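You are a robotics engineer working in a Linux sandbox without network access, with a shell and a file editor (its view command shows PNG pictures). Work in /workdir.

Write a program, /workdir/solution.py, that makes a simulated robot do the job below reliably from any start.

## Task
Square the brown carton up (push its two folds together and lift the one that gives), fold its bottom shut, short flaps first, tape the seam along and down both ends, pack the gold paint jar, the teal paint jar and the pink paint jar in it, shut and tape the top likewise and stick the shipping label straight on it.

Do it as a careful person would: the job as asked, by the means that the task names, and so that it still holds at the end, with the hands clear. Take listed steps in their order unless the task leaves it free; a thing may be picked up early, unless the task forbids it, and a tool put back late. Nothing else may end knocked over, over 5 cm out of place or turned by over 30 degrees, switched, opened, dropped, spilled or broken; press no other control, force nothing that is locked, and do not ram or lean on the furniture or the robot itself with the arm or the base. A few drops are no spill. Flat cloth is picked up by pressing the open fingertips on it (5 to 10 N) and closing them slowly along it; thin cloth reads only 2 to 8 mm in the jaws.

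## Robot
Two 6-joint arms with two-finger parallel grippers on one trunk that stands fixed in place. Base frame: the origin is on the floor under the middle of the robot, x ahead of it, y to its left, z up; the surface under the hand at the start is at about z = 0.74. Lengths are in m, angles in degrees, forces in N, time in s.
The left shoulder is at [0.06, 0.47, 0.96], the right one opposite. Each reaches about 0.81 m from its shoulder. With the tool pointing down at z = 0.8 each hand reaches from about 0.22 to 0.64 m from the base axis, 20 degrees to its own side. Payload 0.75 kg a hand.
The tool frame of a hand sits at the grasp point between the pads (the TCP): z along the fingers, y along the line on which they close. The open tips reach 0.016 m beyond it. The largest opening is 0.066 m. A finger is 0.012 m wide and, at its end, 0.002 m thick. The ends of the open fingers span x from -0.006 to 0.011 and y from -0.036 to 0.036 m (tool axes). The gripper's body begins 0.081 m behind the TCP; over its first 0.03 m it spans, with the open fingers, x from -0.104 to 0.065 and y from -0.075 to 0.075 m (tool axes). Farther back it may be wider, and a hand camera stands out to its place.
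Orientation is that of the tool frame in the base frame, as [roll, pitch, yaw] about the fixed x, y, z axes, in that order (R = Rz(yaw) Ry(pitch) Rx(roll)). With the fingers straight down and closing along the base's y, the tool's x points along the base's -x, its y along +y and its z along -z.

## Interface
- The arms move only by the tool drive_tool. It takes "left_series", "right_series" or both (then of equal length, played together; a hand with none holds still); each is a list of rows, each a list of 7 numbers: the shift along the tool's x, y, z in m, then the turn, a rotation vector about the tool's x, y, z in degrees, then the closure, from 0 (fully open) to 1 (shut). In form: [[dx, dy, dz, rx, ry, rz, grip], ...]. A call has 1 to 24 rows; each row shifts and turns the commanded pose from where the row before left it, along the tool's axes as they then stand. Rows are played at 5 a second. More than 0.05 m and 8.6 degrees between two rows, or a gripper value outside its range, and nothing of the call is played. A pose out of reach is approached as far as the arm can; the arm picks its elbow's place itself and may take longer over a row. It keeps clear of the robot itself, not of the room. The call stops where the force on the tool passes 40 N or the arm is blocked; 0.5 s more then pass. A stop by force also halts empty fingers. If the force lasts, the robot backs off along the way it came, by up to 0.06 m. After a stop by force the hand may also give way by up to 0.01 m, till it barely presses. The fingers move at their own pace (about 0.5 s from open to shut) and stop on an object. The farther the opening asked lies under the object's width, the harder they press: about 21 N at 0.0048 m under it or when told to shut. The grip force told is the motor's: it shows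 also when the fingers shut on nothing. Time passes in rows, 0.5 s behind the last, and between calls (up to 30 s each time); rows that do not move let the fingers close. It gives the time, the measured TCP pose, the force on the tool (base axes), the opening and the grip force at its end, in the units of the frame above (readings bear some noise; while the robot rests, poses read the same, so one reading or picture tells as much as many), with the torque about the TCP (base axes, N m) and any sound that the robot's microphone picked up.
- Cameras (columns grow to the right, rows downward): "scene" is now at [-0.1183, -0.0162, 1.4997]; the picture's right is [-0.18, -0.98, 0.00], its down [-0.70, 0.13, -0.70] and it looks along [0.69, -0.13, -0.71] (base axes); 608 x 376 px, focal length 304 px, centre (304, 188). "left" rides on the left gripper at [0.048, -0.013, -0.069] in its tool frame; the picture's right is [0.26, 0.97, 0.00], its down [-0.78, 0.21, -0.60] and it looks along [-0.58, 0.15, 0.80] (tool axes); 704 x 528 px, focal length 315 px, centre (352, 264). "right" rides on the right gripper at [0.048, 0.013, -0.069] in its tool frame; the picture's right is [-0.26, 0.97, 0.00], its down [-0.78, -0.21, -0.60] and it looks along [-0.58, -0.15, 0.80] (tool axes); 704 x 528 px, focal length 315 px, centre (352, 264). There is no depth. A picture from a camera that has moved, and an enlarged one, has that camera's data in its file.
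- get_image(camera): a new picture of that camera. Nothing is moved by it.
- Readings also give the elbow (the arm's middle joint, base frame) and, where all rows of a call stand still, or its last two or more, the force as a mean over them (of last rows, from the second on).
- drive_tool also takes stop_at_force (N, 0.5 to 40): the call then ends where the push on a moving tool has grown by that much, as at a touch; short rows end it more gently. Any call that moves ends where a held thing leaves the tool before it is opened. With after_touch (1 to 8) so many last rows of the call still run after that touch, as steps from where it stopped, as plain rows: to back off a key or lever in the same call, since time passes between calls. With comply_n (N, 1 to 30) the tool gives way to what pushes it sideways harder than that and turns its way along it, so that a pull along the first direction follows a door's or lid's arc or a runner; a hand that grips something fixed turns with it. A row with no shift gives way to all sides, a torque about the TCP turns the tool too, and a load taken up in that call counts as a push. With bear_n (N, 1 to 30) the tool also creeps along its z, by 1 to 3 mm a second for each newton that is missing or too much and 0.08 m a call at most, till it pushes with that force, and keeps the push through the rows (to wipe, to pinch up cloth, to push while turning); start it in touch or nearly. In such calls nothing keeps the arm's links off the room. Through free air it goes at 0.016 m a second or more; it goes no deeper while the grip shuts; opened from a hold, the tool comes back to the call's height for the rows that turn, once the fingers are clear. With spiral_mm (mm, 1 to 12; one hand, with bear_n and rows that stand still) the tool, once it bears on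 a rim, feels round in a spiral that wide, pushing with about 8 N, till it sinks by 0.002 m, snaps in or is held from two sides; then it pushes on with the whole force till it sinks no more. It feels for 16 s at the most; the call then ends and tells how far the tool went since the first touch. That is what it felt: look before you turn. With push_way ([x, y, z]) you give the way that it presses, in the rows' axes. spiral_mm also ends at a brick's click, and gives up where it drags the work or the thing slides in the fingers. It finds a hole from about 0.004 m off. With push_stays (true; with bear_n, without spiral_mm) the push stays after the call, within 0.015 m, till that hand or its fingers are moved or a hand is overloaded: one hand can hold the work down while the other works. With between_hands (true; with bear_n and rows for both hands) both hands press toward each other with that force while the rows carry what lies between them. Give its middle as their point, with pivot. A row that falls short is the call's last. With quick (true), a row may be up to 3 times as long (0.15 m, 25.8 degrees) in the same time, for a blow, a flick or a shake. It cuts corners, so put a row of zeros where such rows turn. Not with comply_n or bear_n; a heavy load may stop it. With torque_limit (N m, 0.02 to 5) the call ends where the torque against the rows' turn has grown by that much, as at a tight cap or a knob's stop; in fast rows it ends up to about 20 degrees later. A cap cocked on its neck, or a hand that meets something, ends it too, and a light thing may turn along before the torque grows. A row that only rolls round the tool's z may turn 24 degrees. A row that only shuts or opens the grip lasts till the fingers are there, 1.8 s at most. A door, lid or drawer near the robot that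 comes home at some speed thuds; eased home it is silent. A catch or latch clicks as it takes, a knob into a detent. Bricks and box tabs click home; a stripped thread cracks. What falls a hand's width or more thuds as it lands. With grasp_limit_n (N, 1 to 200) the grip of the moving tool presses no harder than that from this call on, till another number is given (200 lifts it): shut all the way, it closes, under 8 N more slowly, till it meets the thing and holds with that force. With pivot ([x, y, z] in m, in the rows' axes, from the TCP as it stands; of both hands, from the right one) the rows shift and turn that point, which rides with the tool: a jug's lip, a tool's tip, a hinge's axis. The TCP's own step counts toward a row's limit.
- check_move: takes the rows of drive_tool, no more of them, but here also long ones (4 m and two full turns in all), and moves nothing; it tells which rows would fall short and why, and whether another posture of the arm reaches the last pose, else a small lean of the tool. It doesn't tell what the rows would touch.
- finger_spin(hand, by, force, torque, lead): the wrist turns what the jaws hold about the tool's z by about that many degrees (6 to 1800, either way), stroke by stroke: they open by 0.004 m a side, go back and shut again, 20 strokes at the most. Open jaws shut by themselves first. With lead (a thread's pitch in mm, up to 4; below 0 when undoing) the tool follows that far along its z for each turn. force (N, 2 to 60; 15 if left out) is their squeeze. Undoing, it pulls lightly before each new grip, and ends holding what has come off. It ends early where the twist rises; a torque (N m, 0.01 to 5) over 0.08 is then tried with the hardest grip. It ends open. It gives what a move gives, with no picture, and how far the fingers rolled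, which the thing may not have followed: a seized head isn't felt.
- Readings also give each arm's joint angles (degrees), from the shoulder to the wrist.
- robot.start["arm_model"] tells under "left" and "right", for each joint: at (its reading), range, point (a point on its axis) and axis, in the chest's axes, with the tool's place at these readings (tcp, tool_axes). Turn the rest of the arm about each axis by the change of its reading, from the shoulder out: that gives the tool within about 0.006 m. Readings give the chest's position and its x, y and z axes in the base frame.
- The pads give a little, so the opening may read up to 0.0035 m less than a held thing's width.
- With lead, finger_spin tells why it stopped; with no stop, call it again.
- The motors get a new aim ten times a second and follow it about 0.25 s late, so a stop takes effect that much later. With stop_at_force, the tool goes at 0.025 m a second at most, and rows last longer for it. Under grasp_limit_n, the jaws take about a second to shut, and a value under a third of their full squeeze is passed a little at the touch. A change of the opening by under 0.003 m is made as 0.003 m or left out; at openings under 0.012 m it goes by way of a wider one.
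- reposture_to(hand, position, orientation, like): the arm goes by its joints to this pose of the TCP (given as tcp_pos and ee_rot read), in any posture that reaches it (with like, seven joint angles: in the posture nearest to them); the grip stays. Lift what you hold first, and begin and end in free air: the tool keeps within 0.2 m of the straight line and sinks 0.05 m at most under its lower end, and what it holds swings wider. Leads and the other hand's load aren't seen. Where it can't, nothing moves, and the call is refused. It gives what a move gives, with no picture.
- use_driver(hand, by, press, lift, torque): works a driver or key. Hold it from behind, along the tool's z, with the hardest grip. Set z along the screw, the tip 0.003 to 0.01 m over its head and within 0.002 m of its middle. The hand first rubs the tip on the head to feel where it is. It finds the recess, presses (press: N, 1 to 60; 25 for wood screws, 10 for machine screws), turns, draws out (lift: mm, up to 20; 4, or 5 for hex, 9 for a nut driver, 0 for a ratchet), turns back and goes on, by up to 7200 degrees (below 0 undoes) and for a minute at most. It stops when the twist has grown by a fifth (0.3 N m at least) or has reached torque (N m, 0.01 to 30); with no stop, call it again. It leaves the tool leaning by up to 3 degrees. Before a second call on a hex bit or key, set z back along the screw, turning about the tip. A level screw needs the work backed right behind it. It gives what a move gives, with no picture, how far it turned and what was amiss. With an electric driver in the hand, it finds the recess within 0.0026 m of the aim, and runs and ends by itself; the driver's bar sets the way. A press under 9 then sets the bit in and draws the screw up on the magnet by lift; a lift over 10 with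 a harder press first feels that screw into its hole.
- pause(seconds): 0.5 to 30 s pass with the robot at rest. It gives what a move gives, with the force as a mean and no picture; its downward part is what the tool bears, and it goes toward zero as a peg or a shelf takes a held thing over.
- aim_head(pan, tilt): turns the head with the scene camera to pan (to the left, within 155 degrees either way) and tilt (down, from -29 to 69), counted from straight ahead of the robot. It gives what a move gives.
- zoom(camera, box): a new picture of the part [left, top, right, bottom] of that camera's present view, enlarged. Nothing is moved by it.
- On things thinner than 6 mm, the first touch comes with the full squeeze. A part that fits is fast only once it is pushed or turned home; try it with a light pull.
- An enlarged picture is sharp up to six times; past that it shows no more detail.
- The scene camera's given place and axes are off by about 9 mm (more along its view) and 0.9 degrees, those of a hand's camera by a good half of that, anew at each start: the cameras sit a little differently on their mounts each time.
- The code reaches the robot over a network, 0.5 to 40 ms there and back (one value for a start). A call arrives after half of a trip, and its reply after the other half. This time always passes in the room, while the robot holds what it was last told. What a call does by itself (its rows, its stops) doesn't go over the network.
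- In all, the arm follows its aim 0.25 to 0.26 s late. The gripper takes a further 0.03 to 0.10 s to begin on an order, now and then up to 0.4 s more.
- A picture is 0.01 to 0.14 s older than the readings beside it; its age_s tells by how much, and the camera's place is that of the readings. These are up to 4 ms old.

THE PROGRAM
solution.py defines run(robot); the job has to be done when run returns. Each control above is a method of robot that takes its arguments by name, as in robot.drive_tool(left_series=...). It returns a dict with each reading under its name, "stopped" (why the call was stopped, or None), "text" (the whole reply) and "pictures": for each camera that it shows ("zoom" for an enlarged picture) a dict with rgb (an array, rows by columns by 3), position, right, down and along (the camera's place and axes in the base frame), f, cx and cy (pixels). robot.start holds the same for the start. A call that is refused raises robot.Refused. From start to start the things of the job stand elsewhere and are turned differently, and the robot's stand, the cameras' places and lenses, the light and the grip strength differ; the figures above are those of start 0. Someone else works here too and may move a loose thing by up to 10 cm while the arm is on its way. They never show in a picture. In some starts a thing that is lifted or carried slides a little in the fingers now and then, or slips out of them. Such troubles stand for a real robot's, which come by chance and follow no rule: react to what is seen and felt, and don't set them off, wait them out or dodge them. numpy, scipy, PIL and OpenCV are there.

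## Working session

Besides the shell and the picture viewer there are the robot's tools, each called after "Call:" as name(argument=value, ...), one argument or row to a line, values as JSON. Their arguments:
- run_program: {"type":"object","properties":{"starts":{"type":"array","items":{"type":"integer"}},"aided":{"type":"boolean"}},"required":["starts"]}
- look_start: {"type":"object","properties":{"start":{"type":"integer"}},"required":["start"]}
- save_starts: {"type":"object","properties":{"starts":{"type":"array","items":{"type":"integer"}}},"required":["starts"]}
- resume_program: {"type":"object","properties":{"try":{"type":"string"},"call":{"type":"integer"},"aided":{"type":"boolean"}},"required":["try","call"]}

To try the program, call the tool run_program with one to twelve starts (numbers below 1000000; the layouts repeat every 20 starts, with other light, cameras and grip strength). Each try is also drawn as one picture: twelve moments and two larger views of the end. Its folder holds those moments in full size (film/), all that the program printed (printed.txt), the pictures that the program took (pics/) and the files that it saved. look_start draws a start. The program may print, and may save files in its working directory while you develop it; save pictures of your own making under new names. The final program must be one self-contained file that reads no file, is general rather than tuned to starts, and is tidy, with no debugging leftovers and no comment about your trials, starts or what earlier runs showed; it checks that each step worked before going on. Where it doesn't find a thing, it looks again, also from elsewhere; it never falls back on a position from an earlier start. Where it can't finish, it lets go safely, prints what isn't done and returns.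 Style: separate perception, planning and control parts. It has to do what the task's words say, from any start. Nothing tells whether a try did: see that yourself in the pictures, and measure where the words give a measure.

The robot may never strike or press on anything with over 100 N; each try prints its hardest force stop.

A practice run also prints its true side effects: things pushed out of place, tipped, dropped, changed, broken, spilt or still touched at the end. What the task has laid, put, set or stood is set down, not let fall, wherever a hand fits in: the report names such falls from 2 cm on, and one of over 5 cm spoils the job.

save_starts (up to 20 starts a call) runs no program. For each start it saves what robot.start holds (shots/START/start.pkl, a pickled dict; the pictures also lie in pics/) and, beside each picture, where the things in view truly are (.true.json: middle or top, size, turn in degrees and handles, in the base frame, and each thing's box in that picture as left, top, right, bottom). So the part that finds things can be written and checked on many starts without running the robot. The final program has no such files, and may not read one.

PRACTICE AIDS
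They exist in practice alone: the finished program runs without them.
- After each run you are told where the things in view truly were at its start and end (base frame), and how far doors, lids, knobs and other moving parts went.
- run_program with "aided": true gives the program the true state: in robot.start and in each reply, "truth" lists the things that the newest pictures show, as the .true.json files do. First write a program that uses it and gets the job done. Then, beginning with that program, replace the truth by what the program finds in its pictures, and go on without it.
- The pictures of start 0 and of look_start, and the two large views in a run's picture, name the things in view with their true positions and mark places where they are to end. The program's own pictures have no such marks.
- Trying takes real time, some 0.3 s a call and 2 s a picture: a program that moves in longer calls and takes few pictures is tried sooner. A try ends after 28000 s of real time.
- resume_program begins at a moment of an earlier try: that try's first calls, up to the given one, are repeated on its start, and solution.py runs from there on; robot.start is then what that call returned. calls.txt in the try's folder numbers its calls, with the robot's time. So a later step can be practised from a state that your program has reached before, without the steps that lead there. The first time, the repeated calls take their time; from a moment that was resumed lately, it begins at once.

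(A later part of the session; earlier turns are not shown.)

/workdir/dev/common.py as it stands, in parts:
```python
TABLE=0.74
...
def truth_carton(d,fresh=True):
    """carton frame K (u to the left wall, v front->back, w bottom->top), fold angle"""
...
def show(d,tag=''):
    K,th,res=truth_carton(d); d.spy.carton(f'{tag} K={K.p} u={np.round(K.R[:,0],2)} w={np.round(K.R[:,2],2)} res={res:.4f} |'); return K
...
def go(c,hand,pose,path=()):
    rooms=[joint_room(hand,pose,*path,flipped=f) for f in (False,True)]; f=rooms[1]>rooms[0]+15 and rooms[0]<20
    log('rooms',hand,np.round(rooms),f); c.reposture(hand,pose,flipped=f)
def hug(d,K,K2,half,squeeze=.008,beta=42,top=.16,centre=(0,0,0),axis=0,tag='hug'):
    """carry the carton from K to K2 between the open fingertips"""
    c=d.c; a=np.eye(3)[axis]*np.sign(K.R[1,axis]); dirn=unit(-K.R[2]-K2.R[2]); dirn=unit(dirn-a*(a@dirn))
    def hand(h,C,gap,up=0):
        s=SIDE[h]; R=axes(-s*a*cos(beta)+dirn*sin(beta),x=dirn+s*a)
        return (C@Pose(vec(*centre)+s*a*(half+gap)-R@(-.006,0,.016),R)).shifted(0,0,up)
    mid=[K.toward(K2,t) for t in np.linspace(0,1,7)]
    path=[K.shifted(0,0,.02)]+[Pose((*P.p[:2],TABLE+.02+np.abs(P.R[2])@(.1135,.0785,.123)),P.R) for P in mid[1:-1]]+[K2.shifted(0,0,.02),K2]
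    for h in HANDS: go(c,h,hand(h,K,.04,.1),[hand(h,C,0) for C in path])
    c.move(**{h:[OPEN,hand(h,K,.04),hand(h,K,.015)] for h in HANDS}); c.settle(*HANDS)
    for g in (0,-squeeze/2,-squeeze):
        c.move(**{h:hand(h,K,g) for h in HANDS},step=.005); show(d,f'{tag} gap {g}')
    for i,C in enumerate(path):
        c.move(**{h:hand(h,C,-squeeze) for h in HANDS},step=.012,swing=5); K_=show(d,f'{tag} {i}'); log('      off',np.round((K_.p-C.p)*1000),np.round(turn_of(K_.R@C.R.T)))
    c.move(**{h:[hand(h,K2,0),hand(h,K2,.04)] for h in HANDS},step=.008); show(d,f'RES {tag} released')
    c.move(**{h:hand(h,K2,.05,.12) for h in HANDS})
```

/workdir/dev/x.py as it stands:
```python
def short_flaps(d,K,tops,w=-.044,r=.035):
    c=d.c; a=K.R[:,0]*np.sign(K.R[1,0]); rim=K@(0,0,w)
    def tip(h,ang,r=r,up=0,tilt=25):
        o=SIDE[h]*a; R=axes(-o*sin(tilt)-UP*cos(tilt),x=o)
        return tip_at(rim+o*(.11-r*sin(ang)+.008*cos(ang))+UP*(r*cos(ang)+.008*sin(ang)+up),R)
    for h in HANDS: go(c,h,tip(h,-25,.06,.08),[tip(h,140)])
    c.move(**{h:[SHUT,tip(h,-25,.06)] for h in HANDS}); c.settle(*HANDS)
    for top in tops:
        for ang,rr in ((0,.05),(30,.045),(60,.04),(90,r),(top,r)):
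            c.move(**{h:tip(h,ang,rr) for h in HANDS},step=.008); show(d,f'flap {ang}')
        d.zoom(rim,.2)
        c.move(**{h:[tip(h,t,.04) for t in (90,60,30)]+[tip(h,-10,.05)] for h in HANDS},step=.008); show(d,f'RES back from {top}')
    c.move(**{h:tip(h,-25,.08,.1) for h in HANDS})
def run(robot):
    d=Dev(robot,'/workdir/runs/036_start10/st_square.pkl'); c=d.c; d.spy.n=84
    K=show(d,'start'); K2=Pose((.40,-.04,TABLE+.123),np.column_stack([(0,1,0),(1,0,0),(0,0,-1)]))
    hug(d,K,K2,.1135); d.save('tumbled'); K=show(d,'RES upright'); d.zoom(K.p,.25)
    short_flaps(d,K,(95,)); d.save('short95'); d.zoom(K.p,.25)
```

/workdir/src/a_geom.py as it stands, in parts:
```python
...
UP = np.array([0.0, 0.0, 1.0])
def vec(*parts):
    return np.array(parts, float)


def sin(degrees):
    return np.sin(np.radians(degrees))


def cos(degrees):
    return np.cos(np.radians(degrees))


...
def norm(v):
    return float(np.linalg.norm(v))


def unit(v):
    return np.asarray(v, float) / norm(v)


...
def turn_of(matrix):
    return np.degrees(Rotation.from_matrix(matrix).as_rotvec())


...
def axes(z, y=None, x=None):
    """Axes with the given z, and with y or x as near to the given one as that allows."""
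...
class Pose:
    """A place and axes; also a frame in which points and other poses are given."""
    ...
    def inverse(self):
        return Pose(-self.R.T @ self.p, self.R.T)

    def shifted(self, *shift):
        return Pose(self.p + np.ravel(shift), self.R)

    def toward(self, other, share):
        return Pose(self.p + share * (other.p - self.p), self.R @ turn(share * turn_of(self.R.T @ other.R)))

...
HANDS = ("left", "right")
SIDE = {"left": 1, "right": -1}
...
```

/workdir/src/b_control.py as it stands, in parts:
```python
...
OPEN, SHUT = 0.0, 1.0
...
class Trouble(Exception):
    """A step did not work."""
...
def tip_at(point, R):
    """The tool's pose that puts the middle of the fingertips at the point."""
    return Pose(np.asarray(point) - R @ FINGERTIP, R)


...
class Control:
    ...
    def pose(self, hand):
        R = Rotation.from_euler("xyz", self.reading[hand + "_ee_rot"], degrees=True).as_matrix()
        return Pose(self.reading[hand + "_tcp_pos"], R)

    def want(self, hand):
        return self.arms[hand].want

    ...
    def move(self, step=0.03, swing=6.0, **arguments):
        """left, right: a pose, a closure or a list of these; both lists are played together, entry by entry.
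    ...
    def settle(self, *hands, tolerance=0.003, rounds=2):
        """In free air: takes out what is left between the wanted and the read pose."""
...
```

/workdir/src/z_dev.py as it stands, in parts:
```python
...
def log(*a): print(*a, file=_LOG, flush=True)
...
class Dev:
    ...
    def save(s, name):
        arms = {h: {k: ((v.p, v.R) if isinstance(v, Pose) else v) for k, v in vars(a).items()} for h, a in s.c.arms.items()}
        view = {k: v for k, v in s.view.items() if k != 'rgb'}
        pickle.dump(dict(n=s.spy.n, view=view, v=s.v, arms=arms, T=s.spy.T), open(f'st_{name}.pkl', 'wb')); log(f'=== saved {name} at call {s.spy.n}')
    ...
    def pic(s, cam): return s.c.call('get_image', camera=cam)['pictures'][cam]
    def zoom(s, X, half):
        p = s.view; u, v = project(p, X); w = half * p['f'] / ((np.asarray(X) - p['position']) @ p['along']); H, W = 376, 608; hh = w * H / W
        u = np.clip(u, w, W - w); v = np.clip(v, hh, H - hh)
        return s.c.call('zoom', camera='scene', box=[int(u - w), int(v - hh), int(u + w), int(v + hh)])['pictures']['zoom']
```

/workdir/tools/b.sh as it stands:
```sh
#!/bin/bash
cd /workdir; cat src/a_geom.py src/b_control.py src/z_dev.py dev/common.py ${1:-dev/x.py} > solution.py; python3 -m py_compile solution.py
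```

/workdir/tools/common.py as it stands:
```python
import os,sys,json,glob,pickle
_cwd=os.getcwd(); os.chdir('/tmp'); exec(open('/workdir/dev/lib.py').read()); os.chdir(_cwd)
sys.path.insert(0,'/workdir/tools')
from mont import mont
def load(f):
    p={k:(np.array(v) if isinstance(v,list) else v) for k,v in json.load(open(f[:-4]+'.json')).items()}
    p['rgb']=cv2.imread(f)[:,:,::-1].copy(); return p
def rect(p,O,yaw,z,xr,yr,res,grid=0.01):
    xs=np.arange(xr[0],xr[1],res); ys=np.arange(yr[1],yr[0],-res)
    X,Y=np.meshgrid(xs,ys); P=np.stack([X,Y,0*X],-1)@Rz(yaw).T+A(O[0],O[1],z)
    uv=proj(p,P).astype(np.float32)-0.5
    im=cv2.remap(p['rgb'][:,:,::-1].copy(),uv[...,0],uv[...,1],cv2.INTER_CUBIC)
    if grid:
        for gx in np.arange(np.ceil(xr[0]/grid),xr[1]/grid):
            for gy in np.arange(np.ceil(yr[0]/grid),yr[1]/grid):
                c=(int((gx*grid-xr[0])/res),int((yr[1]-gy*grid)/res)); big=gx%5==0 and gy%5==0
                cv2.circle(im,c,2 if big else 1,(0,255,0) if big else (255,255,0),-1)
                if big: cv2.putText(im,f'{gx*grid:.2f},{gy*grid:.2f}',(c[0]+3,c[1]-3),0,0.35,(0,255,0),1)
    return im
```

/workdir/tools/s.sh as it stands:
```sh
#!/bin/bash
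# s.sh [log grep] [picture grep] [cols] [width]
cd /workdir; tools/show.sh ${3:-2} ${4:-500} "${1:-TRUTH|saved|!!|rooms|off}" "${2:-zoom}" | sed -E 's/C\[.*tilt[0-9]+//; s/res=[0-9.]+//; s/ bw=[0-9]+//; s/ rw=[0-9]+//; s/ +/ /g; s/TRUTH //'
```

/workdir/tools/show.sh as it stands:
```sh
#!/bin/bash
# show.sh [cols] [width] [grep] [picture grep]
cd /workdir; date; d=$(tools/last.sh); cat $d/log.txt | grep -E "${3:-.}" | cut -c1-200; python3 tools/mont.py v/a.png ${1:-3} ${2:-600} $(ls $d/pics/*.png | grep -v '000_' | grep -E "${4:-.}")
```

View /workdir/v/a.png

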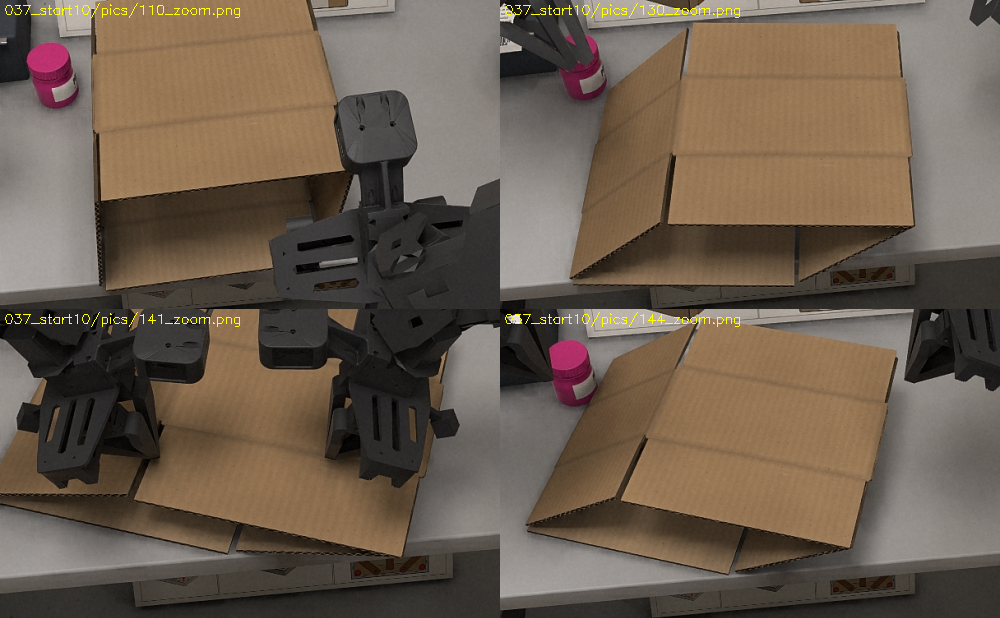

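```bash
cd /workdir && ls runs/037_start10/film; cat tools/fr.py; grep -E '^#' runs/037_start10/log.txt | sed -n 1,10p | cut -c1-130
```

```text
00_61s.png
01_74s.png
02_79s.png
03_92s.png
04_105s.png
05_110s.png
06_126s.png
07_134s.png
08_153s.png
09_170s.png
10_182s.png
11_199s.png
import json,glob,numpy as np
exec(open('/workdir/src/a_geom.py').read())
np.set_printoptions(precision=2,suppress=True,linewidth=200)
def jac(h,q):
    P=tool_at(h,q); J=np.zeros((6,6))
    for j in range(6):
        dq=np.zeros(6); dq[j]=0.01; Q=tool_at(h,q+dq); J[:3,j]=(Q.p-P.p)/np.radians(.01); J[3:,j]=turn_of(Q.R@P.R.T)/.01
    return J
for f in sorted(glob.glob('/workdir/runs/018*/fr.json')):
    D=json.load(open(f))
    for h in HANDS:
        d=[x for x in D if x['h']==h]; g=lambda k:np.array([x[k] for x in d])
        qw,qc,qp,way=g('qw'),g('qc'),g('qp'),g('way'); e=qp-qc
        pe=np.array([tool_at(h,a).p-tool_at(h,b).p for a,b in zip(qp,qw)])*1000
        print(f[-18:],h,'pos err mean',pe.mean(0),'sd',pe.std(0),'max',np.abs(pe).max(0))
        tau=np.array([jac(h,q).T@np.r_[F,T] for q,F,T in zip(qp,g('F'),g('T'))])
        out=np.array([norm((tool_at(h,q).p-tool_at(h,q).R[:,2]*.1-shoulder(h))[:2]) for q in qp])-.45
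        for j in range(6):
            m=np.abs(way[:,j])>.99; w=way[m,j]; X=np.c_[-w,np.ones(m.sum()),-w*out[m],out[m]]
            co=np.linalg.lstsq(X,e[m,j],rcond=None)[0]; k=np.polyfit(e[:,j],tau[:,j],1)
            print('  j',j,'fric,sag,fric/m,sag/m',co,'res %.2f'%np.std(e[m,j]-X@co),' K Nm/deg',k,'res %.2f'%np.std(tau[:,j]-np.polyval(k,e[:,j])))
#87 t=159.3 l p=[0.408 0.153 0.823] e=[1 0 0] r=[0 0 0] F=[-5  5  5] w=0.0655 g=0 room=21
#87 t=159.3 r p=[ 0.423 -0.135  0.823] e=[ 0 -1  0] r=[0 0 0] F=[-7 -6  4] w=0.066 g=0 room=31
#88 t=160.7 l p=[0.41  0.14  0.822] e=[2 1 0] r=[0 0 0] F=[-6  7  4] w=0.0655 g=0 room=18
#88 t=160.7 r p=[ 0.423 -0.123  0.822] e=[ 2 -3 -1] r=[ 0  0 -1] F=[-5 -8  4] w=0.066 g=0 room=31
#89 t=161.6 l p=[0.411 0.136 0.822] e=[2 1 0] r=[0 0 0] F=[-6  7  4] w=0.0655 g=0 room=18
#89 t=161.6 r p=[ 0.423 -0.118  0.821] e=[ 1 -2 -1] r=[0 0 0] F=[-6 -8  4] w=0.066 g=0 room=31
#90 t=162.5 l p=[0.411 0.131 0.822] e=[ 2  1 -1] r=[0 0 0] F=[-5  7  5] w=0.0655 g=0 room=17
#90 t=162.5 r p=[ 0.423 -0.114  0.821] e=[ 2 -3 -2] r=[0 0 0] F=[-7 -9  3] w=0.066 g=0 room=30
#91 t=163.8 l p=[0.408 0.132 0.838] e=[ 0  1 -5] r=[1 0 0] F=[  4  -2 -10] w=0.0655 g=0 room=19
#91 t=163.8 r p=[ 0.423 -0.113  0.842] e=[ 1 -2  0] r=[0 0 0] F=[ 7  3 -9] w=0.066 g=0 room=28
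```

View /workdir/runs/037_start10/film.png

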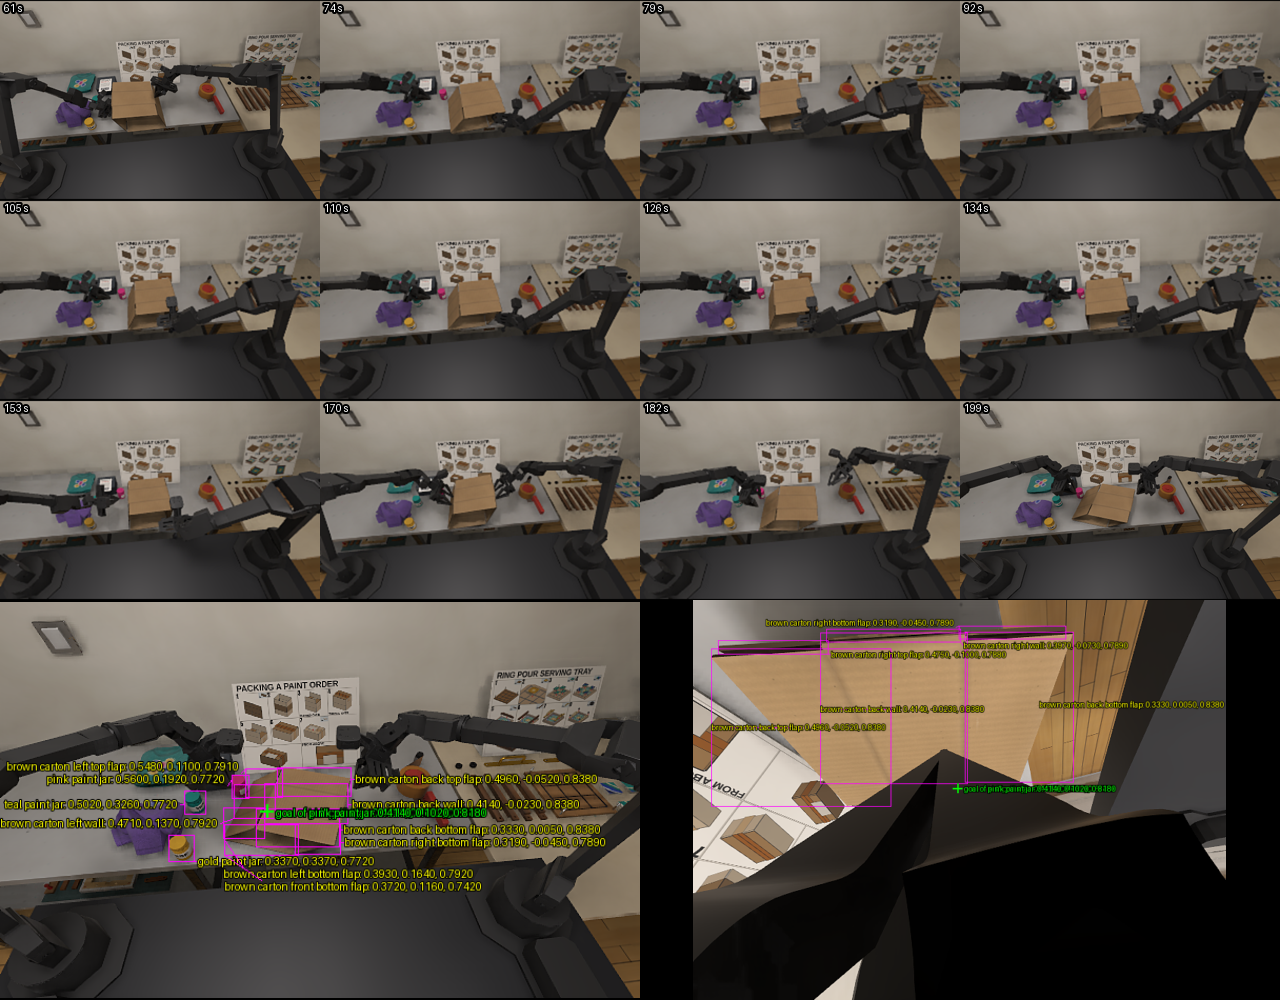

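```bash
cd /workdir && python3 - <<'E'
s=open('/workdir/dev/common.py').read()
s=s.replace("    c.move(**{h:[OPEN,hand(h,K,.04),hand(h,K,.015)] for h in HANDS}); c.settle(*HANDS)\n","    show(d,'above'); c.move(**{h:[OPEN,hand(h,K,.04)] for h in HANDS}); show(d,'gap 40'); c.move(**{h:hand(h,K,.015) for h in HANDS}); c.settle(*HANDS); show(d,'gap 15'); d.zoom(K.p,.25)\n")
s=s.replace("step=.005); show(d,f'{tag} gap {g}')\n","step=.005); show(d,f'{tag} gap {g}')\n    d.zoom(K.p,.25)\n")
s=s.replace("np.round(turn_of(K_.R@C.R.T)))\n","np.round(turn_of(K_.R@C.R.T)))\n        if norm(turn_of(K_.R@C.R.T))>25: d.zoom(K.p,.25); raise Trouble('lost')\n")
open('/workdir/dev/common.py','w').write(s)
s=open('/workdir/dev/x.py').read()
s=s.replace("    K=show(d,'start');","    c.move(right=[c.want('right').shifted(0,-.1,.1)])\n    K=show(d,'start');")
open('/workdir/dev/x.py','w').write(s)
E
tools/b.sh
```

```text
(no output)
```

Call:
resume_program(
  try="runs/036_start10",
  call=84,
  aided=true,
)

```text
start 10: the program crashed; ended at 167 s after 12 calls; force stops 0; side effects: order carton right is still touched; order carton left is still touched; picture: runs/038_start10/film.png
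truly, at the start (base frame, m): brown carton middle [0.402, 0.021, 0.742], turned -88.0 degrees; gold paint jar middle [0.402, 0.213, 0.772], turned -104.0 degrees; brown carton inside top [0.36, 0.02, 0.818], turned -88.0 degrees; teal paint jar middle [0.441, 0.288, 0.772], turned -21.0 degrees; pink paint jar middle [0.544, 0.166, 0.772], turned 41.0 degrees; shipping label middle [0.601, 0.278, 0.815], turned -87.0 degrees; brown carton back bottom flap middle [0.32, -0.131, 0.751], turned to 0.0 degrees (shut 90.0, open 0.0); brown carton back wall middle [0.406, -0.129, 0.751], turned to 178.0 degrees (shut 90.0, open 0.0); brown carton front bottom flap middle [0.316, 0.019, 0.742], turned to 0.0 degrees (shut 90.0, open 0.0); brown carton left bottom flap middle [0.319, 0.054, 0.748], turned to 0.0 degrees (shut 90.0, open 0.0); brown carton left wall middle [0.401, 0.056, 0.748], turned to 2.0 degrees (shut 90.0, open 0.0); brown carton back top flap middle [0.492, -0.127, 0.751], turned to 0.0 degrees (shut 90.0, open 0.0); brown carton front top flap middle [0.488, 0.023, 0.742], turned to 0.0 degrees (shut 90.0, open 0.0); brown carton left top flap middle [0.484, 0.058, 0.748], turned to 0.0 degrees (shut 90.0, open 0.0); purple t-shirt middle [0.449, 0.453, 0.761], its own corners (two of the hem, then the upper outer ends) [[0.406, 0.445, 0.745], [0.392, 0.472, 0.742], [0.435, 0.408, 0.741], [0.392, 0.527, 0.741]], the middle of its top edge [0.488, 0.442, 0.746], 27% lying open; label feeder middle [0.627, 0.279, 0.777], turned -87.0 degrees
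truly, at the end (base frame, m): brown carton middle [0.435, 0.026, 0.788], turned -73.0 degrees; gold paint jar middle [0.337, 0.337, 0.772], turned -93.0 degrees; teal paint jar middle [0.502, 0.326, 0.772], turned -21.0 degrees; pink paint jar middle [0.554, 0.181, 0.772], turned 31.0 degrees; shipping label middle [0.601, 0.278, 0.815], turned -87.0 degrees; brown carton left wall middle [0.414, 0.108, 0.823], turned to 53.0 degrees (shut 90.0, open 0.0); brown carton left bottom flap middle [0.335, 0.086, 0.828], turned to 0.0 degrees (shut 90.0, open 0.0); brown carton right bottom flap middle [0.396, -0.113, 0.907], turned to -0.2 degrees (shut 90.0, open 0.0); brown carton right wall middle [0.475, -0.091, 0.902], turned to 53.0 degrees (shut 90.0, open 0.0); brown carton left top flap middle [0.494, 0.129, 0.817], turned to 1.1 degrees (shut 90.0, open 0.0); brown carton front bottom flap middle [0.352, 0.003, 0.795], turned to 1.3 degrees (shut 90.0, open 0.0); brown carton back bottom flap middle [0.372, -0.032, 0.942], turned to 0.0 degrees (shut 90.0, open 0.0); brown carton back wall middle [0.455, -0.009, 0.936], turned to 127.0 degrees (shut 90.0, open 0.0); brown carton right top flap middle [0.555, -0.069, 0.897], turned to -0.0 degrees (shut 90.0, open 0.0); brown carton front top flap middle [0.518, 0.049, 0.783], turned to 0.4 degrees (shut 90.0, open 0.0); brown carton back top flap middle [0.538, 0.014, 0.931], turned to 0.1 degrees (shut 90.0, open 0.0)
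truly, parts that move: brown carton back bottom flap turns from 90 (shut) to 0 (open) degrees: 0 at the start, 0 to 0 on the way, 0 at the end; brown carton back wall turns from 90 (shut) to 0 (open) degrees: 178 at the start, 97 to 178 on the way, 127 at the end; brown carton front bottom flap turns from 90 (shut) to 0 (open) degrees: 0 at the start, 0 to 1.3 on the way, 1.3 at the end; brown carton left bottom flap turns from 90 (shut) to 0 (open) degrees: 0 at the start, 0 to 0 on the way, 0 at the end; brown carton left wall turns from 90 (shut) to 0 (open) degrees: 2 at the start, 2 to 83 on the way, 53 at the end; brown carton back top flap turns from 90 (shut) to 0 (open) degrees: 0 at the start, 0 to 0.1 on the way, 0.1 at the end; brown carton front top flap turns from 90 (shut) to 0 (open) degrees: 0 at the start, 0 to 0.4 on the way, 0.4 at the end; brown carton left top flap turns from 90 (shut) to 0 (open) degrees: 0 at the start, 0 to 1.2 on the way, 1.1 at the end
Traceback (most recent call last):
  File "solution.py", line 420, in run
    hug(d,K,K2,.1135); d.save('tumbled'); K=show(d,'RES upright'); d.zoom(K.p,.25)
    ~~~^^^^^^^^^^^^^^
  File "solution.py", line 400, in hug
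    if norm(turn_of(K_.R@C.R.T))>25: d.zoom(K.p,.25); raise Trouble('lost')
                                                      ^^^^^^^^^^^^^^^^^^^^^
<run_path>.Trouble: lost
```

```bash
cd /workdir && tools/s.sh
```

```text
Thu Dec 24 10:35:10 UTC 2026
 start K=[0.4193 0.0097 0.818 ] u=[-0.05 1. -0. ] w=[ 1. 0.05 -0. ] | fbf=1 ltf=1 lw=83
rooms left [-117. 26.] True
rooms right [-109. 22.] True
 above K=[0.4193 0.0097 0.818 ] u=[-0.05 1. -0. ] w=[ 1. 0.05 -0. ] | fbf=1 ltf=1 lw=83
 gap 40 K=[0.4193 0.0097 0.818 ] u=[-0.05 1. -0. ] w=[ 1. 0.05 -0. ] | fbf=1 ltf=1 lw=83
 gap 15 K=[0.4194 0.0074 0.8178] u=[-0.05 1. -0. ] w=[1. 0.05 0. ] | fbf=1 ltf=1 lw=81
 hug gap 0 K=[0.4388 0.0058 0.8433] u=[-0.21 0.95 -0.24] w=[0.98 0.22 0.01] | fbf=1 ltf=1 lw=62
 hug gap -0.004 K=[0.4437 0.0054 0.849 ] u=[-0.26 0.92 -0.3 ] w=[0.96 0.27 0. ] | fbf=1 ltf=1 lw=57
 hug gap -0.008 K=[0.4461 0.005 0.8546] u=[-0.27 0.89 -0.36] w=[0.96 0.29 0. ] | fbf=1 ltf=1 lw=52
 hug 0 K=[0.4448 0.0084 0.8623] u=[-0.27 0.89 -0.36] w=[ 0.96 0.27 -0.07] | fbf=1 ltf=1 lw=53
 off [25. -1. 24.] [-22. 0. 13.]
```

View /workdir/v/a.png

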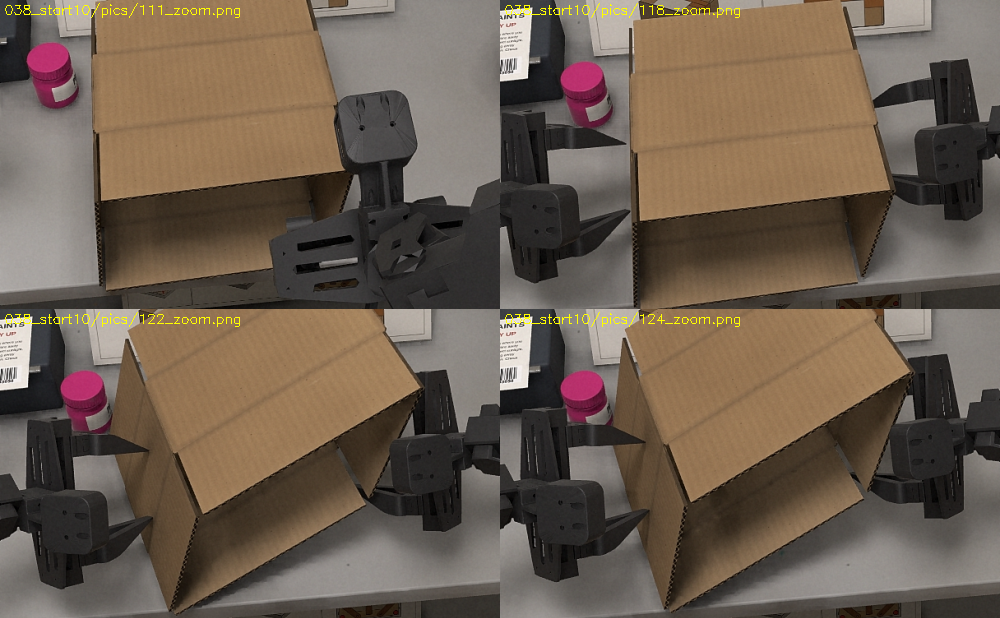

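```bash
cd /workdir && cat > dev/x.py <<'E'
def run(robot):
    d=Dev(robot,'/workdir/runs/036_start10/st_square.pkl'); c=d.c; d.spy.n=84
    c.move(right=[c.want('right').shifted(0,-.1,.1)])
    K=show(d,'start'); beta=42; a=vec(1,0,0); dirn=unit(vec(0,-1,1))
    def hand(h,C,gap,up=0):
        s=SIDE[h]; R=axes(-s*a*cos(beta)+dirn*sin(beta),x=dirn+s*a)
        return (C@Pose(s*a*(.1135+gap)-R@(-.006,0,.016),R)).shifted(0,0,up)
    for h in HANDS: go(c,h,hand(h,K,.04,.1))
    c.move(**{h:[OPEN,hand(h,K,.04),hand(h,K,.024)] for h in HANDS}); c.settle(*HANDS)
    for g in np.arange(.022,-.001,-.002):
        c.move(**{h:hand(h,K,g) for h in HANDS},step=.001); C,th,_=truth_carton(d); n=vec(sin(th),cos(th),0); s=vec(-cos(th),sin(th),0); o=[]
        for h in HANDS:
            for y in (-.035,.035):
                X=C.inverse()@(c.pose(h)@(-.006,y,.016))-(SIDE[h]*.11,0,0); o.append(np.round(1000*vec(SIDE[h]*(X@n)-.0035,X@s,X[2])))
        log(f'RES {g:.3f} th={th}',C.p,np.round(C.R[:,0],2),*o,c.reading['left_ft_force'][1],c.reading['right_ft_force'][1])
        if abs(g-.012)<1e-4: d.pic('left'); d.pic('right')
E
tools/b.sh
```

```text
(no output)
```

Call:
resume_program(
  try="runs/036_start10",
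  call=84,
  aided=true,
)

```text
start 10: the program ran to its end; ended at 172 s after 18 calls; force stops 0; side effects: order carton right is still touched; order carton left is still touched; picture: runs/039_start10/film.png
truly, at the start (base frame, m): brown carton middle [0.402, 0.021, 0.742], turned -88.0 degrees; gold paint jar middle [0.402, 0.213, 0.772], turned -104.0 degrees; brown carton inside top [0.36, 0.02, 0.818], turned -88.0 degrees; teal paint jar middle [0.441, 0.288, 0.772], turned -21.0 degrees; pink paint jar middle [0.544, 0.166, 0.772], turned 41.0 degrees; shipping label middle [0.601, 0.278, 0.815], turned -87.0 degrees; brown carton back bottom flap middle [0.32, -0.131, 0.751], turned to 0.0 degrees (shut 90.0, open 0.0); brown carton back wall middle [0.406, -0.129, 0.751], turned to 178.0 degrees (shut 90.0, open 0.0); brown carton front bottom flap middle [0.316, 0.019, 0.742], turned to 0.0 degrees (shut 90.0, open 0.0); brown carton left bottom flap middle [0.319, 0.054, 0.748], turned to 0.0 degrees (shut 90.0, open 0.0); brown carton left wall middle [0.401, 0.056, 0.748], turned to 2.0 degrees (shut 90.0, open 0.0); brown carton back top flap middle [0.492, -0.127, 0.751], turned to 0.0 degrees (shut 90.0, open 0.0); brown carton front top flap middle [0.488, 0.023, 0.742], turned to 0.0 degrees (shut 90.0, open 0.0); brown carton left top flap middle [0.484, 0.058, 0.748], turned to 0.0 degrees (shut 90.0, open 0.0); purple t-shirt middle [0.449, 0.453, 0.761], its own corners (two of the hem, then the upper outer ends) [[0.406, 0.445, 0.745], [0.392, 0.472, 0.742], [0.435, 0.408, 0.741], [0.392, 0.527, 0.741]], the middle of its top edge [0.488, 0.442, 0.746], 27% lying open; label feeder middle [0.627, 0.279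, 0.777], turned -87.0 degrees
truly, at the end (base frame, m): brown carton middle [0.435, 0.022, 0.769], turned -78.0 degrees; gold paint jar middle [0.337, 0.337, 0.772], turned -93.0 degrees; teal paint jar middle [0.502, 0.326, 0.772], turned -21.0 degrees; pink paint jar middle [0.554, 0.181, 0.772], turned 31.0 degrees; shipping label middle [0.601, 0.278, 0.815], turned -87.0 degrees; brown carton left wall middle [0.415, 0.112, 0.818], turned to 62.9 degrees (shut 90.0, open 0.0); brown carton right bottom flap middle [0.38, -0.118, 0.869], turned to -0.2 degrees (shut 90.0, open 0.0); brown carton left bottom flap middle [0.334, 0.094, 0.817], turned to 0.0 degrees (shut 90.0, open 0.0); brown carton right wall middle [0.46, -0.1, 0.87], turned to 62.9 degrees (shut 90.0, open 0.0); brown carton left top flap middle [0.495, 0.129, 0.818], turned to 1.1 degrees (shut 90.0, open 0.0); brown carton front bottom flap middle [0.35, 0.004, 0.769], turned to 1.3 degrees (shut 90.0, open 0.0); brown carton right top flap middle [0.541, -0.083, 0.871], turned to -0.0 degrees (shut 90.0, open 0.0); brown carton back bottom flap middle [0.356, -0.029, 0.918], turned to 0.0 degrees (shut 90.0, open 0.0); brown carton back wall middle [0.44, -0.011, 0.918], turned to 117.1 degrees (shut 90.0, open 0.0); brown carton front top flap middle [0.519, 0.04, 0.77], turned to 0.4 degrees (shut 90.0, open 0.0); brown carton back top flap middle [0.524, 0.008, 0.919], turned to 0.1 degrees (shut 90.0, open 0.0)
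truly, parts that move: brown carton back bottom flap turns from 90 (shut) to 0 (open) degrees: 0 at the start, 0 to 0 on the way, 0 at the end; brown carton back wall turns from 90 (shut) to 0 (open) degrees: 178 at the start, 97 to 178 on the way, 117.1 at the end; brown carton front bottom flap turns from 90 (shut) to 0 (open) degrees: 0 at the start, 0 to 1.3 on the way, 1.3 at the end; brown carton left bottom flap turns from 90 (shut) to 0 (open) degrees: 0 at the start, 0 to 0 on the way, 0 at the end; brown carton left wall turns from 90 (shut) to 0 (open) degrees: 2 at the start, 2 to 83 on the way, 62.9 at the end; brown carton back top flap turns from 90 (shut) to 0 (open) degrees: 0 at the start, 0 to 0.1 on the way, 0.1 at the end; brown carton front top flap turns from 90 (shut) to 0 (open) degrees: 0 at the start, 0 to 0.4 on the way, 0.4 at the end; brown carton left top flap turns from 90 (shut) to 0 (open) degrees: 0 at the start, 0 to 1.2 on the way, 1.1 at the end
```

```bash
cd /workdir && tools/s.sh 'RES|!!' 'left|right' 2 600
```

```text
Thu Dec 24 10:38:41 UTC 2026
RES 0.022 th=83.0 [0.4193 0.0097 0.818 ] [-0.05 1. -0. ] [ 19. -27. -24.] [25. 23. 25.] [19. 28. 26.] [ 25. -22. -23.] 4.9 -5.7
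RES 0.020 th=83.0 [0.4193 0.0097 0.818 ] [-0.05 1. -0. ] [ 17. -27. -24.] [23. 22. 25.] [17. 27. 26.] [ 23. -22. -24.] 4.8 -5.4
RES 0.018 th=83.0 [0.4193 0.0097 0.818 ] [-0.05 1. -0. ] [ 14. -27. -24.] [20. 22. 26.] [15. 26. 26.] [ 22. -23. -24.] 4.2 -6.3
RES 0.016 th=82.7 [0.4193 0.0093 0.818 ] [-0.05 1. -0. ] [ 13. -26. -23.] [19. 23. 26.] [13. 26. 26.] [ 19. -23. -24.] 4.3 -5.7
RES 0.014 th=80.4 [0.4194 0.0064 0.8175] [-0.05 1. 0. ] [ 13. -26. -23.] [21. 23. 26.] [ 7. 26. 26.] [ 15. -22. -24.] 5.8 -6.1
RES 0.012 th=80.6 [0.4234 0.0068 0.8175] [-0.09 1. 0. ] [ 12. -26. -23.] [18. 23. 26.] [ 7. 26. 18.] [ 13. -23. -31.] 4.5 -6.6
RES 0.010 th=80.7 [0.4296 0.0079 0.8177] [-0.14 0.99 0. ] [ 11. -27. -22.] [15. 23. 27.] [ 7. 26. 5.] [ 11. -24. -44.] 6.2 -6.9
RES 0.008 th=80.6 [0.4306 0.0078 0.8175] [-0.15 0.99 0. ] [ 10. -26. -22.] [14. 23. 27.] [ 7. 26. 5.] [ 10. -23. -44.] 8.3 -9.2
RES 0.006 th=76.4 [0.4341 0.007 0.8245] [-0.16 0.99 -0.06] [ 10. -27. -22.] [14. 23. 27.] [ 7. 11. 0.] [ 10. -38. -49.] 8.8 -8.8
RES 0.004 th=69.9 [0.4376 0.007 0.8326] [-0.19 0.97 -0.14] [ 10. -27. -22.] [13. 23. 28.] [ 7. -5. -8.] [ 11. -54. -58.] 7.8 -8.0
RES 0.002 th=67.0 [0.4383 0.0071 0.8367] [-0.2 0.96 -0.18] [ 9. -27. -21.] [13. 22. 28.] [ 8. -13. -10.] [ 11. -62. -60.] 6.9 -8.8
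RES -0.000 th=62.9 [0.4374 0.0058 0.8436] [-0.2 0.95 -0.24] [ 9. -27. -21.] [13. 22. 28.] [ 8. -27. -9.] [ 11. -76. -59.] 7.5 -7.5
```

View /workdir/v/a.png

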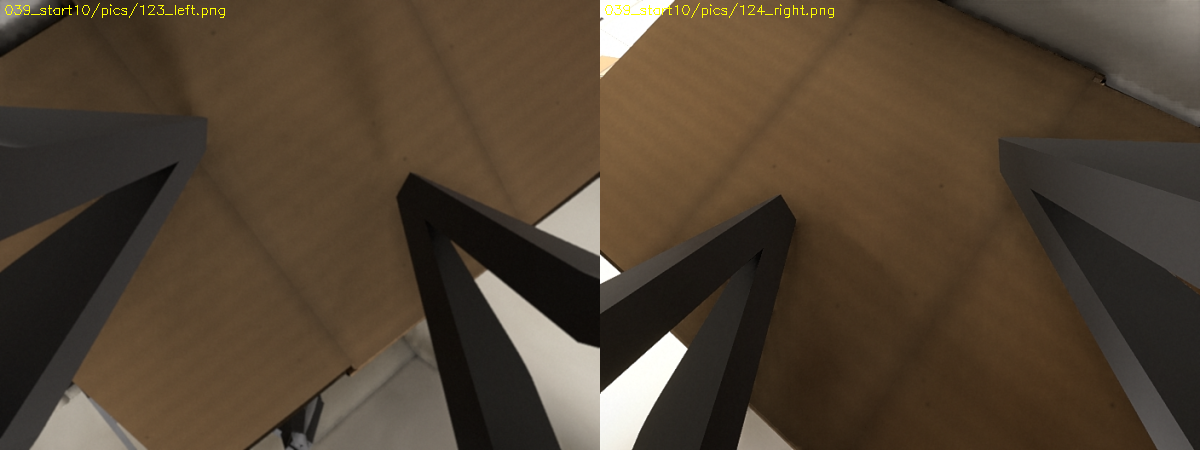

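```bash
cd /workdir
cat >> dev/common.py <<'E'
def flap_grip(h,C,back=0,phi=47,end=-1,deep=.016):
    """pinch on the short flap at the carton's end (-1 bottom), coming from the side that is up while it lies"""
    side=np.sign(C.R[1,0])*SIDE[h]; z=vec(0,-sin(phi),-end*cos(phi))
    return C@Pose(vec(side*.1117,0,end*(.119-deep))-back*z,axes(z,y=(np.sign(C.R[1,0]),0,0)))
def tumble_pinch(d,K,K2):
    c=d.c
    mid=[K.toward(K2,t) for t in np.linspace(0,1,7)]
    path=[Pose((*P.p[:2],TABLE+.004+np.abs(P.R[2])@(.1135,.0785,.123)),P.R) for P in mid[1:]]+[K2]
    for h in HANDS: go(c,h,flap_grip(h,K,.08),[flap_grip(h,C) for C in [K]+path])
    c.move(**{h:[OPEN,flap_grip(h,K,.04)] for h in HANDS}); c.settle(*HANDS)
    c.move(**{h:flap_grip(h,K) for h in HANDS},step=.01); show(d,'in')
    for h in HANDS[::-1]: c.move(**{h:SHUT}); show(d,'shut')
    for i,C in enumerate(path):
        c.move(**{h:flap_grip(h,C) for h in HANDS},step=.012,swing=5); K_=show(d,f'tumble {i}'); log('      off',np.round((K_.p-C.p)*1000),np.round(turn_of(K_.R@C.R.T)))
        if norm(turn_of(K_.R@C.R.T))>25: d.zoom(K.p,.25); raise Trouble('lost')
    d.zoom(K2.p,.25)
    c.move(left=OPEN,right=OPEN); show(d,'RES open')
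    c.move(**{h:[flap_grip(h,K2,.06),flap_grip(h,K2,.06).shifted(0,SIDE[h]*.08,.02)] for h in HANDS},step=.015)
E
cat > dev/x.py <<'E'
def short_flaps(d,K,tops,w=-.044,r=.035):
    c=d.c; a=K.R[:,0]*np.sign(K.R[1,0]); rim=K@(0,0,w)
    def tip(h,ang,r=r,up=0,tilt=25):
        o=SIDE[h]*a; R=axes(-o*sin(tilt)-UP*cos(tilt),x=o)
        return tip_at(rim+o*(.11-r*sin(ang)+.008*cos(ang))+UP*(r*cos(ang)+.008*sin(ang)+up),R)
    for h in HANDS: go(c,h,tip(h,-35,.07,.06),[tip(h,140)])
    c.move(**{h:[SHUT,tip(h,-35,.06)] for h in HANDS}); c.settle(*HANDS)
    for top in tops:
        for ang,rr in ((0,.05),(30,.045),(60,.04),(90,r),(top,r)):
            c.move(**{h:tip(h,ang,rr) for h in HANDS},step=.008); show(d,f'flap {ang}')
        d.zoom(rim,.2)
        c.move(**{h:[tip(h,t,.04) for t in (90,60,30)]+[tip(h,-20,.05)] for h in HANDS},step=.008); show(d,f'RES back from {top}')
    c.move(**{h:tip(h,-35,.08,.1) for h in HANDS})
def run(robot):
    d=Dev(robot,'/workdir/runs/036_start10/st_square.pkl'); c=d.c; d.spy.n=84
    c.move(right=[c.want('right').shifted(0,-.03,.1)])
    K=show(d,'start'); K2=Pose((.38,.0,TABLE+.123),np.column_stack([(0,1,0),(1,0,0),(0,0,-1)]))
    tumble_pinch(d,K,K2); d.save('tumbled'); K=show(d,'RES upright'); d.zoom(K.p,.25)
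    short_flaps(d,K,(95,)); d.save('short95'); d.zoom(K.p,.25)
E
tools/b.sh
```

```text
(no output)
```

Call:
resume_program(
  try="runs/036_start10",
  call=84,
  aided=true,
)

```text
start 10: the program crashed; ended at 176 s after 15 calls; force stops 1, the hardest at 40 N; side effects: order carton left bottom is still touched; order carton right bottom is still touched; picture: runs/040_start10/film.png
truly, at the start (base frame, m): brown carton middle [0.402, 0.021, 0.742], turned -88.0 degrees; gold paint jar middle [0.402, 0.213, 0.772], turned -104.0 degrees; brown carton inside top [0.36, 0.02, 0.818], turned -88.0 degrees; teal paint jar middle [0.441, 0.288, 0.772], turned -21.0 degrees; pink paint jar middle [0.544, 0.166, 0.772], turned 41.0 degrees; shipping label middle [0.601, 0.278, 0.815], turned -87.0 degrees; brown carton back bottom flap middle [0.32, -0.131, 0.751], turned to 0.0 degrees (shut 90.0, open 0.0); brown carton back wall middle [0.406, -0.129, 0.751], turned to 178.0 degrees (shut 90.0, open 0.0); brown carton front bottom flap middle [0.316, 0.019, 0.742], turned to 0.0 degrees (shut 90.0, open 0.0); brown carton left bottom flap middle [0.319, 0.054, 0.748], turned to 0.0 degrees (shut 90.0, open 0.0); brown carton left wall middle [0.401, 0.056, 0.748], turned to 2.0 degrees (shut 90.0, open 0.0); brown carton back top flap middle [0.492, -0.127, 0.751], turned to 0.0 degrees (shut 90.0, open 0.0); brown carton front top flap middle [0.488, 0.023, 0.742], turned to 0.0 degrees (shut 90.0, open 0.0); brown carton left top flap middle [0.484, 0.058, 0.748], turned to 0.0 degrees (shut 90.0, open 0.0); purple t-shirt middle [0.449, 0.453, 0.761], its own corners (two of the hem, then the upper outer ends) [[0.406, 0.445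, 0.745], [0.392, 0.472, 0.742], [0.435, 0.408, 0.741], [0.392, 0.527, 0.741]], the middle of its top edge [0.488, 0.442, 0.746], 27% lying open; label feeder middle [0.627, 0.279, 0.777], turned -87.0 degrees
truly, at the end (base frame, m): brown carton middle [0.372, 0.022, 0.831], turned -74.0 degrees; gold paint jar middle [0.337, 0.337, 0.772], turned -93.0 degrees; brown carton inside top [0.405, 0.031, 0.912], turned -74.0 degrees; teal paint jar middle [0.502, 0.326, 0.772], turned -21.0 degrees; pink paint jar middle [0.554, 0.181, 0.772], turned 31.0 degrees; shipping label middle [0.601, 0.278, 0.815], turned -87.0 degrees; brown carton left bottom flap middle [0.353, 0.119, 0.943], turned to -4.7 degrees (shut 90.0, open 0.0); brown carton right bottom flap middle [0.414, -0.102, 0.942], turned to -4.1 degrees (shut 90.0, open 0.0); brown carton left wall middle [0.403, 0.13, 0.878], turned to 77.5 degrees (shut 90.0, open 0.0); brown carton right wall middle [0.463, -0.086, 0.878], turned to 77.5 degrees (shut 90.0, open 0.0); brown carton back bottom flap middle [0.442, 0.008, 0.993], turned to -0.4 degrees (shut 90.0, open 0.0); brown carton front bottom flap middle [0.321, 0.007, 0.899], turned to 1.2 degrees (shut 90.0, open 0.0); brown carton back wall middle [0.494, 0.022, 0.925], turned to 102.5 degrees (shut 90.0, open 0.0); brown carton left top flap middle [0.453, 0.143, 0.814], turned to 0.9 degrees (shut 90.0, open 0.0); brown carton right top flap middle [0.513, -0.072, 0.813], turned to -0.0 degrees (shut 90.0, open 0.0); brown carton front top flap middle [0.428, 0.037, 0.767], turned to 7.6 degrees (shut 90.0, open 0.0)
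truly, parts that move: brown carton back bottom flap turns from 90 (shut) to 0 (open) degrees: 0 at the start, -0.4 to 0 on the way, -0.4 at the end; brown carton back wall turns from 90 (shut) to 0 (open) degrees: 178 at the start, 90.2 to 178 on the way, 102.5 at the end; brown carton front bottom flap turns from 90 (shut) to 0 (open) degrees: 0 at the start, 0 to 1.3 on the way, 1.2 at the end; brown carton left bottom flap turns from 90 (shut) to 0 (open) degrees: 0 at the start, -11.9 to 1.2 on the way, -4.7 at the end; brown carton left wall turns from 90 (shut) to 0 (open) degrees: 2 at the start, 2 to 89.8 on the way, 77.5 at the end; brown carton back top flap turns from 90 (shut) to 0 (open) degrees: 0 at the start, 0 to 0.1 on the way, 0.1 at the end; brown carton front top flap turns from 90 (shut) to 0 (open) degrees: 0 at the start, 0 to 7.6 on the way, 7.6 at the end; brown carton left top flap turns from 90 (shut) to 0 (open) degrees: 0 at the start, 0 to 1.2 on the way, 0.9 at the end
Traceback (most recent call last):
  File "solution.py", line 438, in run
    tumble_pinch(d,K,K2); d.save('tumbled'); K=show(d,'RES upright'); d.zoom(K.p,.25)
    ~~~~~~~~~~~~^^^^^^^^
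  File "solution.py", line 417, in tumble_pinch
    if norm(turn_of(K_.R@C.R.T))>25: d.zoom(K.p,.25); raise Trouble('lost')
                                                      ^^^^^^^^^^^^^^^^^^^^^
<run_path>.Trouble: lost
```

```bash
cd /workdir && tools/s.sh
```

```text
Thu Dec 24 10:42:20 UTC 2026
 start K=[0.4193 0.0097 0.818 ] u=[-0.05 1. -0. ] w=[ 1. 0.05 -0. ] | fbf=1 ltf=1 lw=83
rooms left [-10. -45.] False
rooms right [-10. -45.] False
 !! stopped (right hand): the force on the tool passed its limit at 40 N (the readings are from after the stop); the commanded pose is now the measured one ['the left wrist leant on something, up to
 !! None ['left hand out of reach, approached as far as the arm can: row 3 (row 3: the arm would meet the other arm; short by 0.008 m and 0.0 degrees)', 'right hand out of reach, approached as far a
 !! None ['right hand out of reach, approached as far as the arm can: row 1 (row 1: the arm would meet the other arm; short by 0.034 m and 5.0 degrees)', 'the left wrist leant on something, up to 6 
 !! None ['stops so far: 1, the hardest at 40 N']
 !! None ['right hand out of reach, approached as far as the arm can: row 1 (row 1: the arm would meet the other arm; short by 0.006 m and 1.0 degrees)', 'stops so far: 1, the hardest at 40 N']
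 in K=[0.4193 0.0097 0.818 ] u=[-0.05 1. -0. ] w=[ 1. 0.05 -0. ] | fbf=1 ltf=1 lw=83
 !! stopped in row 1 (left hand): the arm was blocked (hand on the other arm); the commanded pose is now the measured one ['the left wrist leant on something, up to 35 N', 'stops so far: 2, the hard
 shut K=[0.4193 0.0097 0.818 ] u=[-0.05 1. -0. ] w=[ 1. 0.05 -0. ] | fbf=1 ltf=1 lw=83
 !! None ['stops so far: 2, the hardest at 40 N']
 shut K=[ 0.4198 -0.0004 0.8178] u=[-0.09 1. -0. ] w=[1. 0.09 0. ] | fbf=1 lbf=1 ltf=1 lw=80
 !! None ['stops so far: 2, the hardest at 40 N']
 tumble 0 K=[ 0.4252 -0.0032 0.8498] u=[-0.15 0.98 0.09] w=[ 0.96 0.17 -0.22] | fbf=1 ftf=2 lbf=-9 ltf=1 lw=90 rbf=-8
 off [ 12. -11. -2.] [ 5. -2. 6.]
 !! None ['stops so far: 2, the hardest at 40 N']
 tumble 1 K=[0.423 0.0019 0.8712] u=[-0.15 0.98 0.1 ] w=[ 0.89 0.18 -0.42] | fbf=1 ftf=2 lbf=-10 ltf=1 lw=89 rbf=-12
 off [17. -5. -3.] [ 6. -5. 6.]
 !! None ['stops so far: 2, the hardest at 40 N']
 tumble 2 K=[0.4192 0.005 0.8814] u=[-0.15 0.99 0.08] w=[ 0.8 0.17 -0.57] | fbf=1 lbf=-12 ltf=1 lw=87 rbf=-16
 off [20. 0. -6.] [ 5. -10. 6.]
 !! None ['stops so far: 2, the hardest at 40 N']
 tumble 3 K=[0.4275 0.0205 0.8846] u=[-0.2 0.98 0.05] w=[ 0.71 0.18 -0.68] | fbf=1 lbf=-6 ltf=1 lw=83 rbf=-4
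 off [34. 17. -6.] [ 4. -16. 10.]
 !! None ['stops so far: 2, the hardest at 40 N']
 tumble 4 K=[0.4331 0.0219 0.8781] u=[-0.27 0.96 0. ] w=[ 0.6 0.17 -0.78] | fbf=1 ftf=8 lbf=-5 ltf=1 lw=78 rbf=-4
 off [47. 20. -6.] [ 3. -23. 15.]
```

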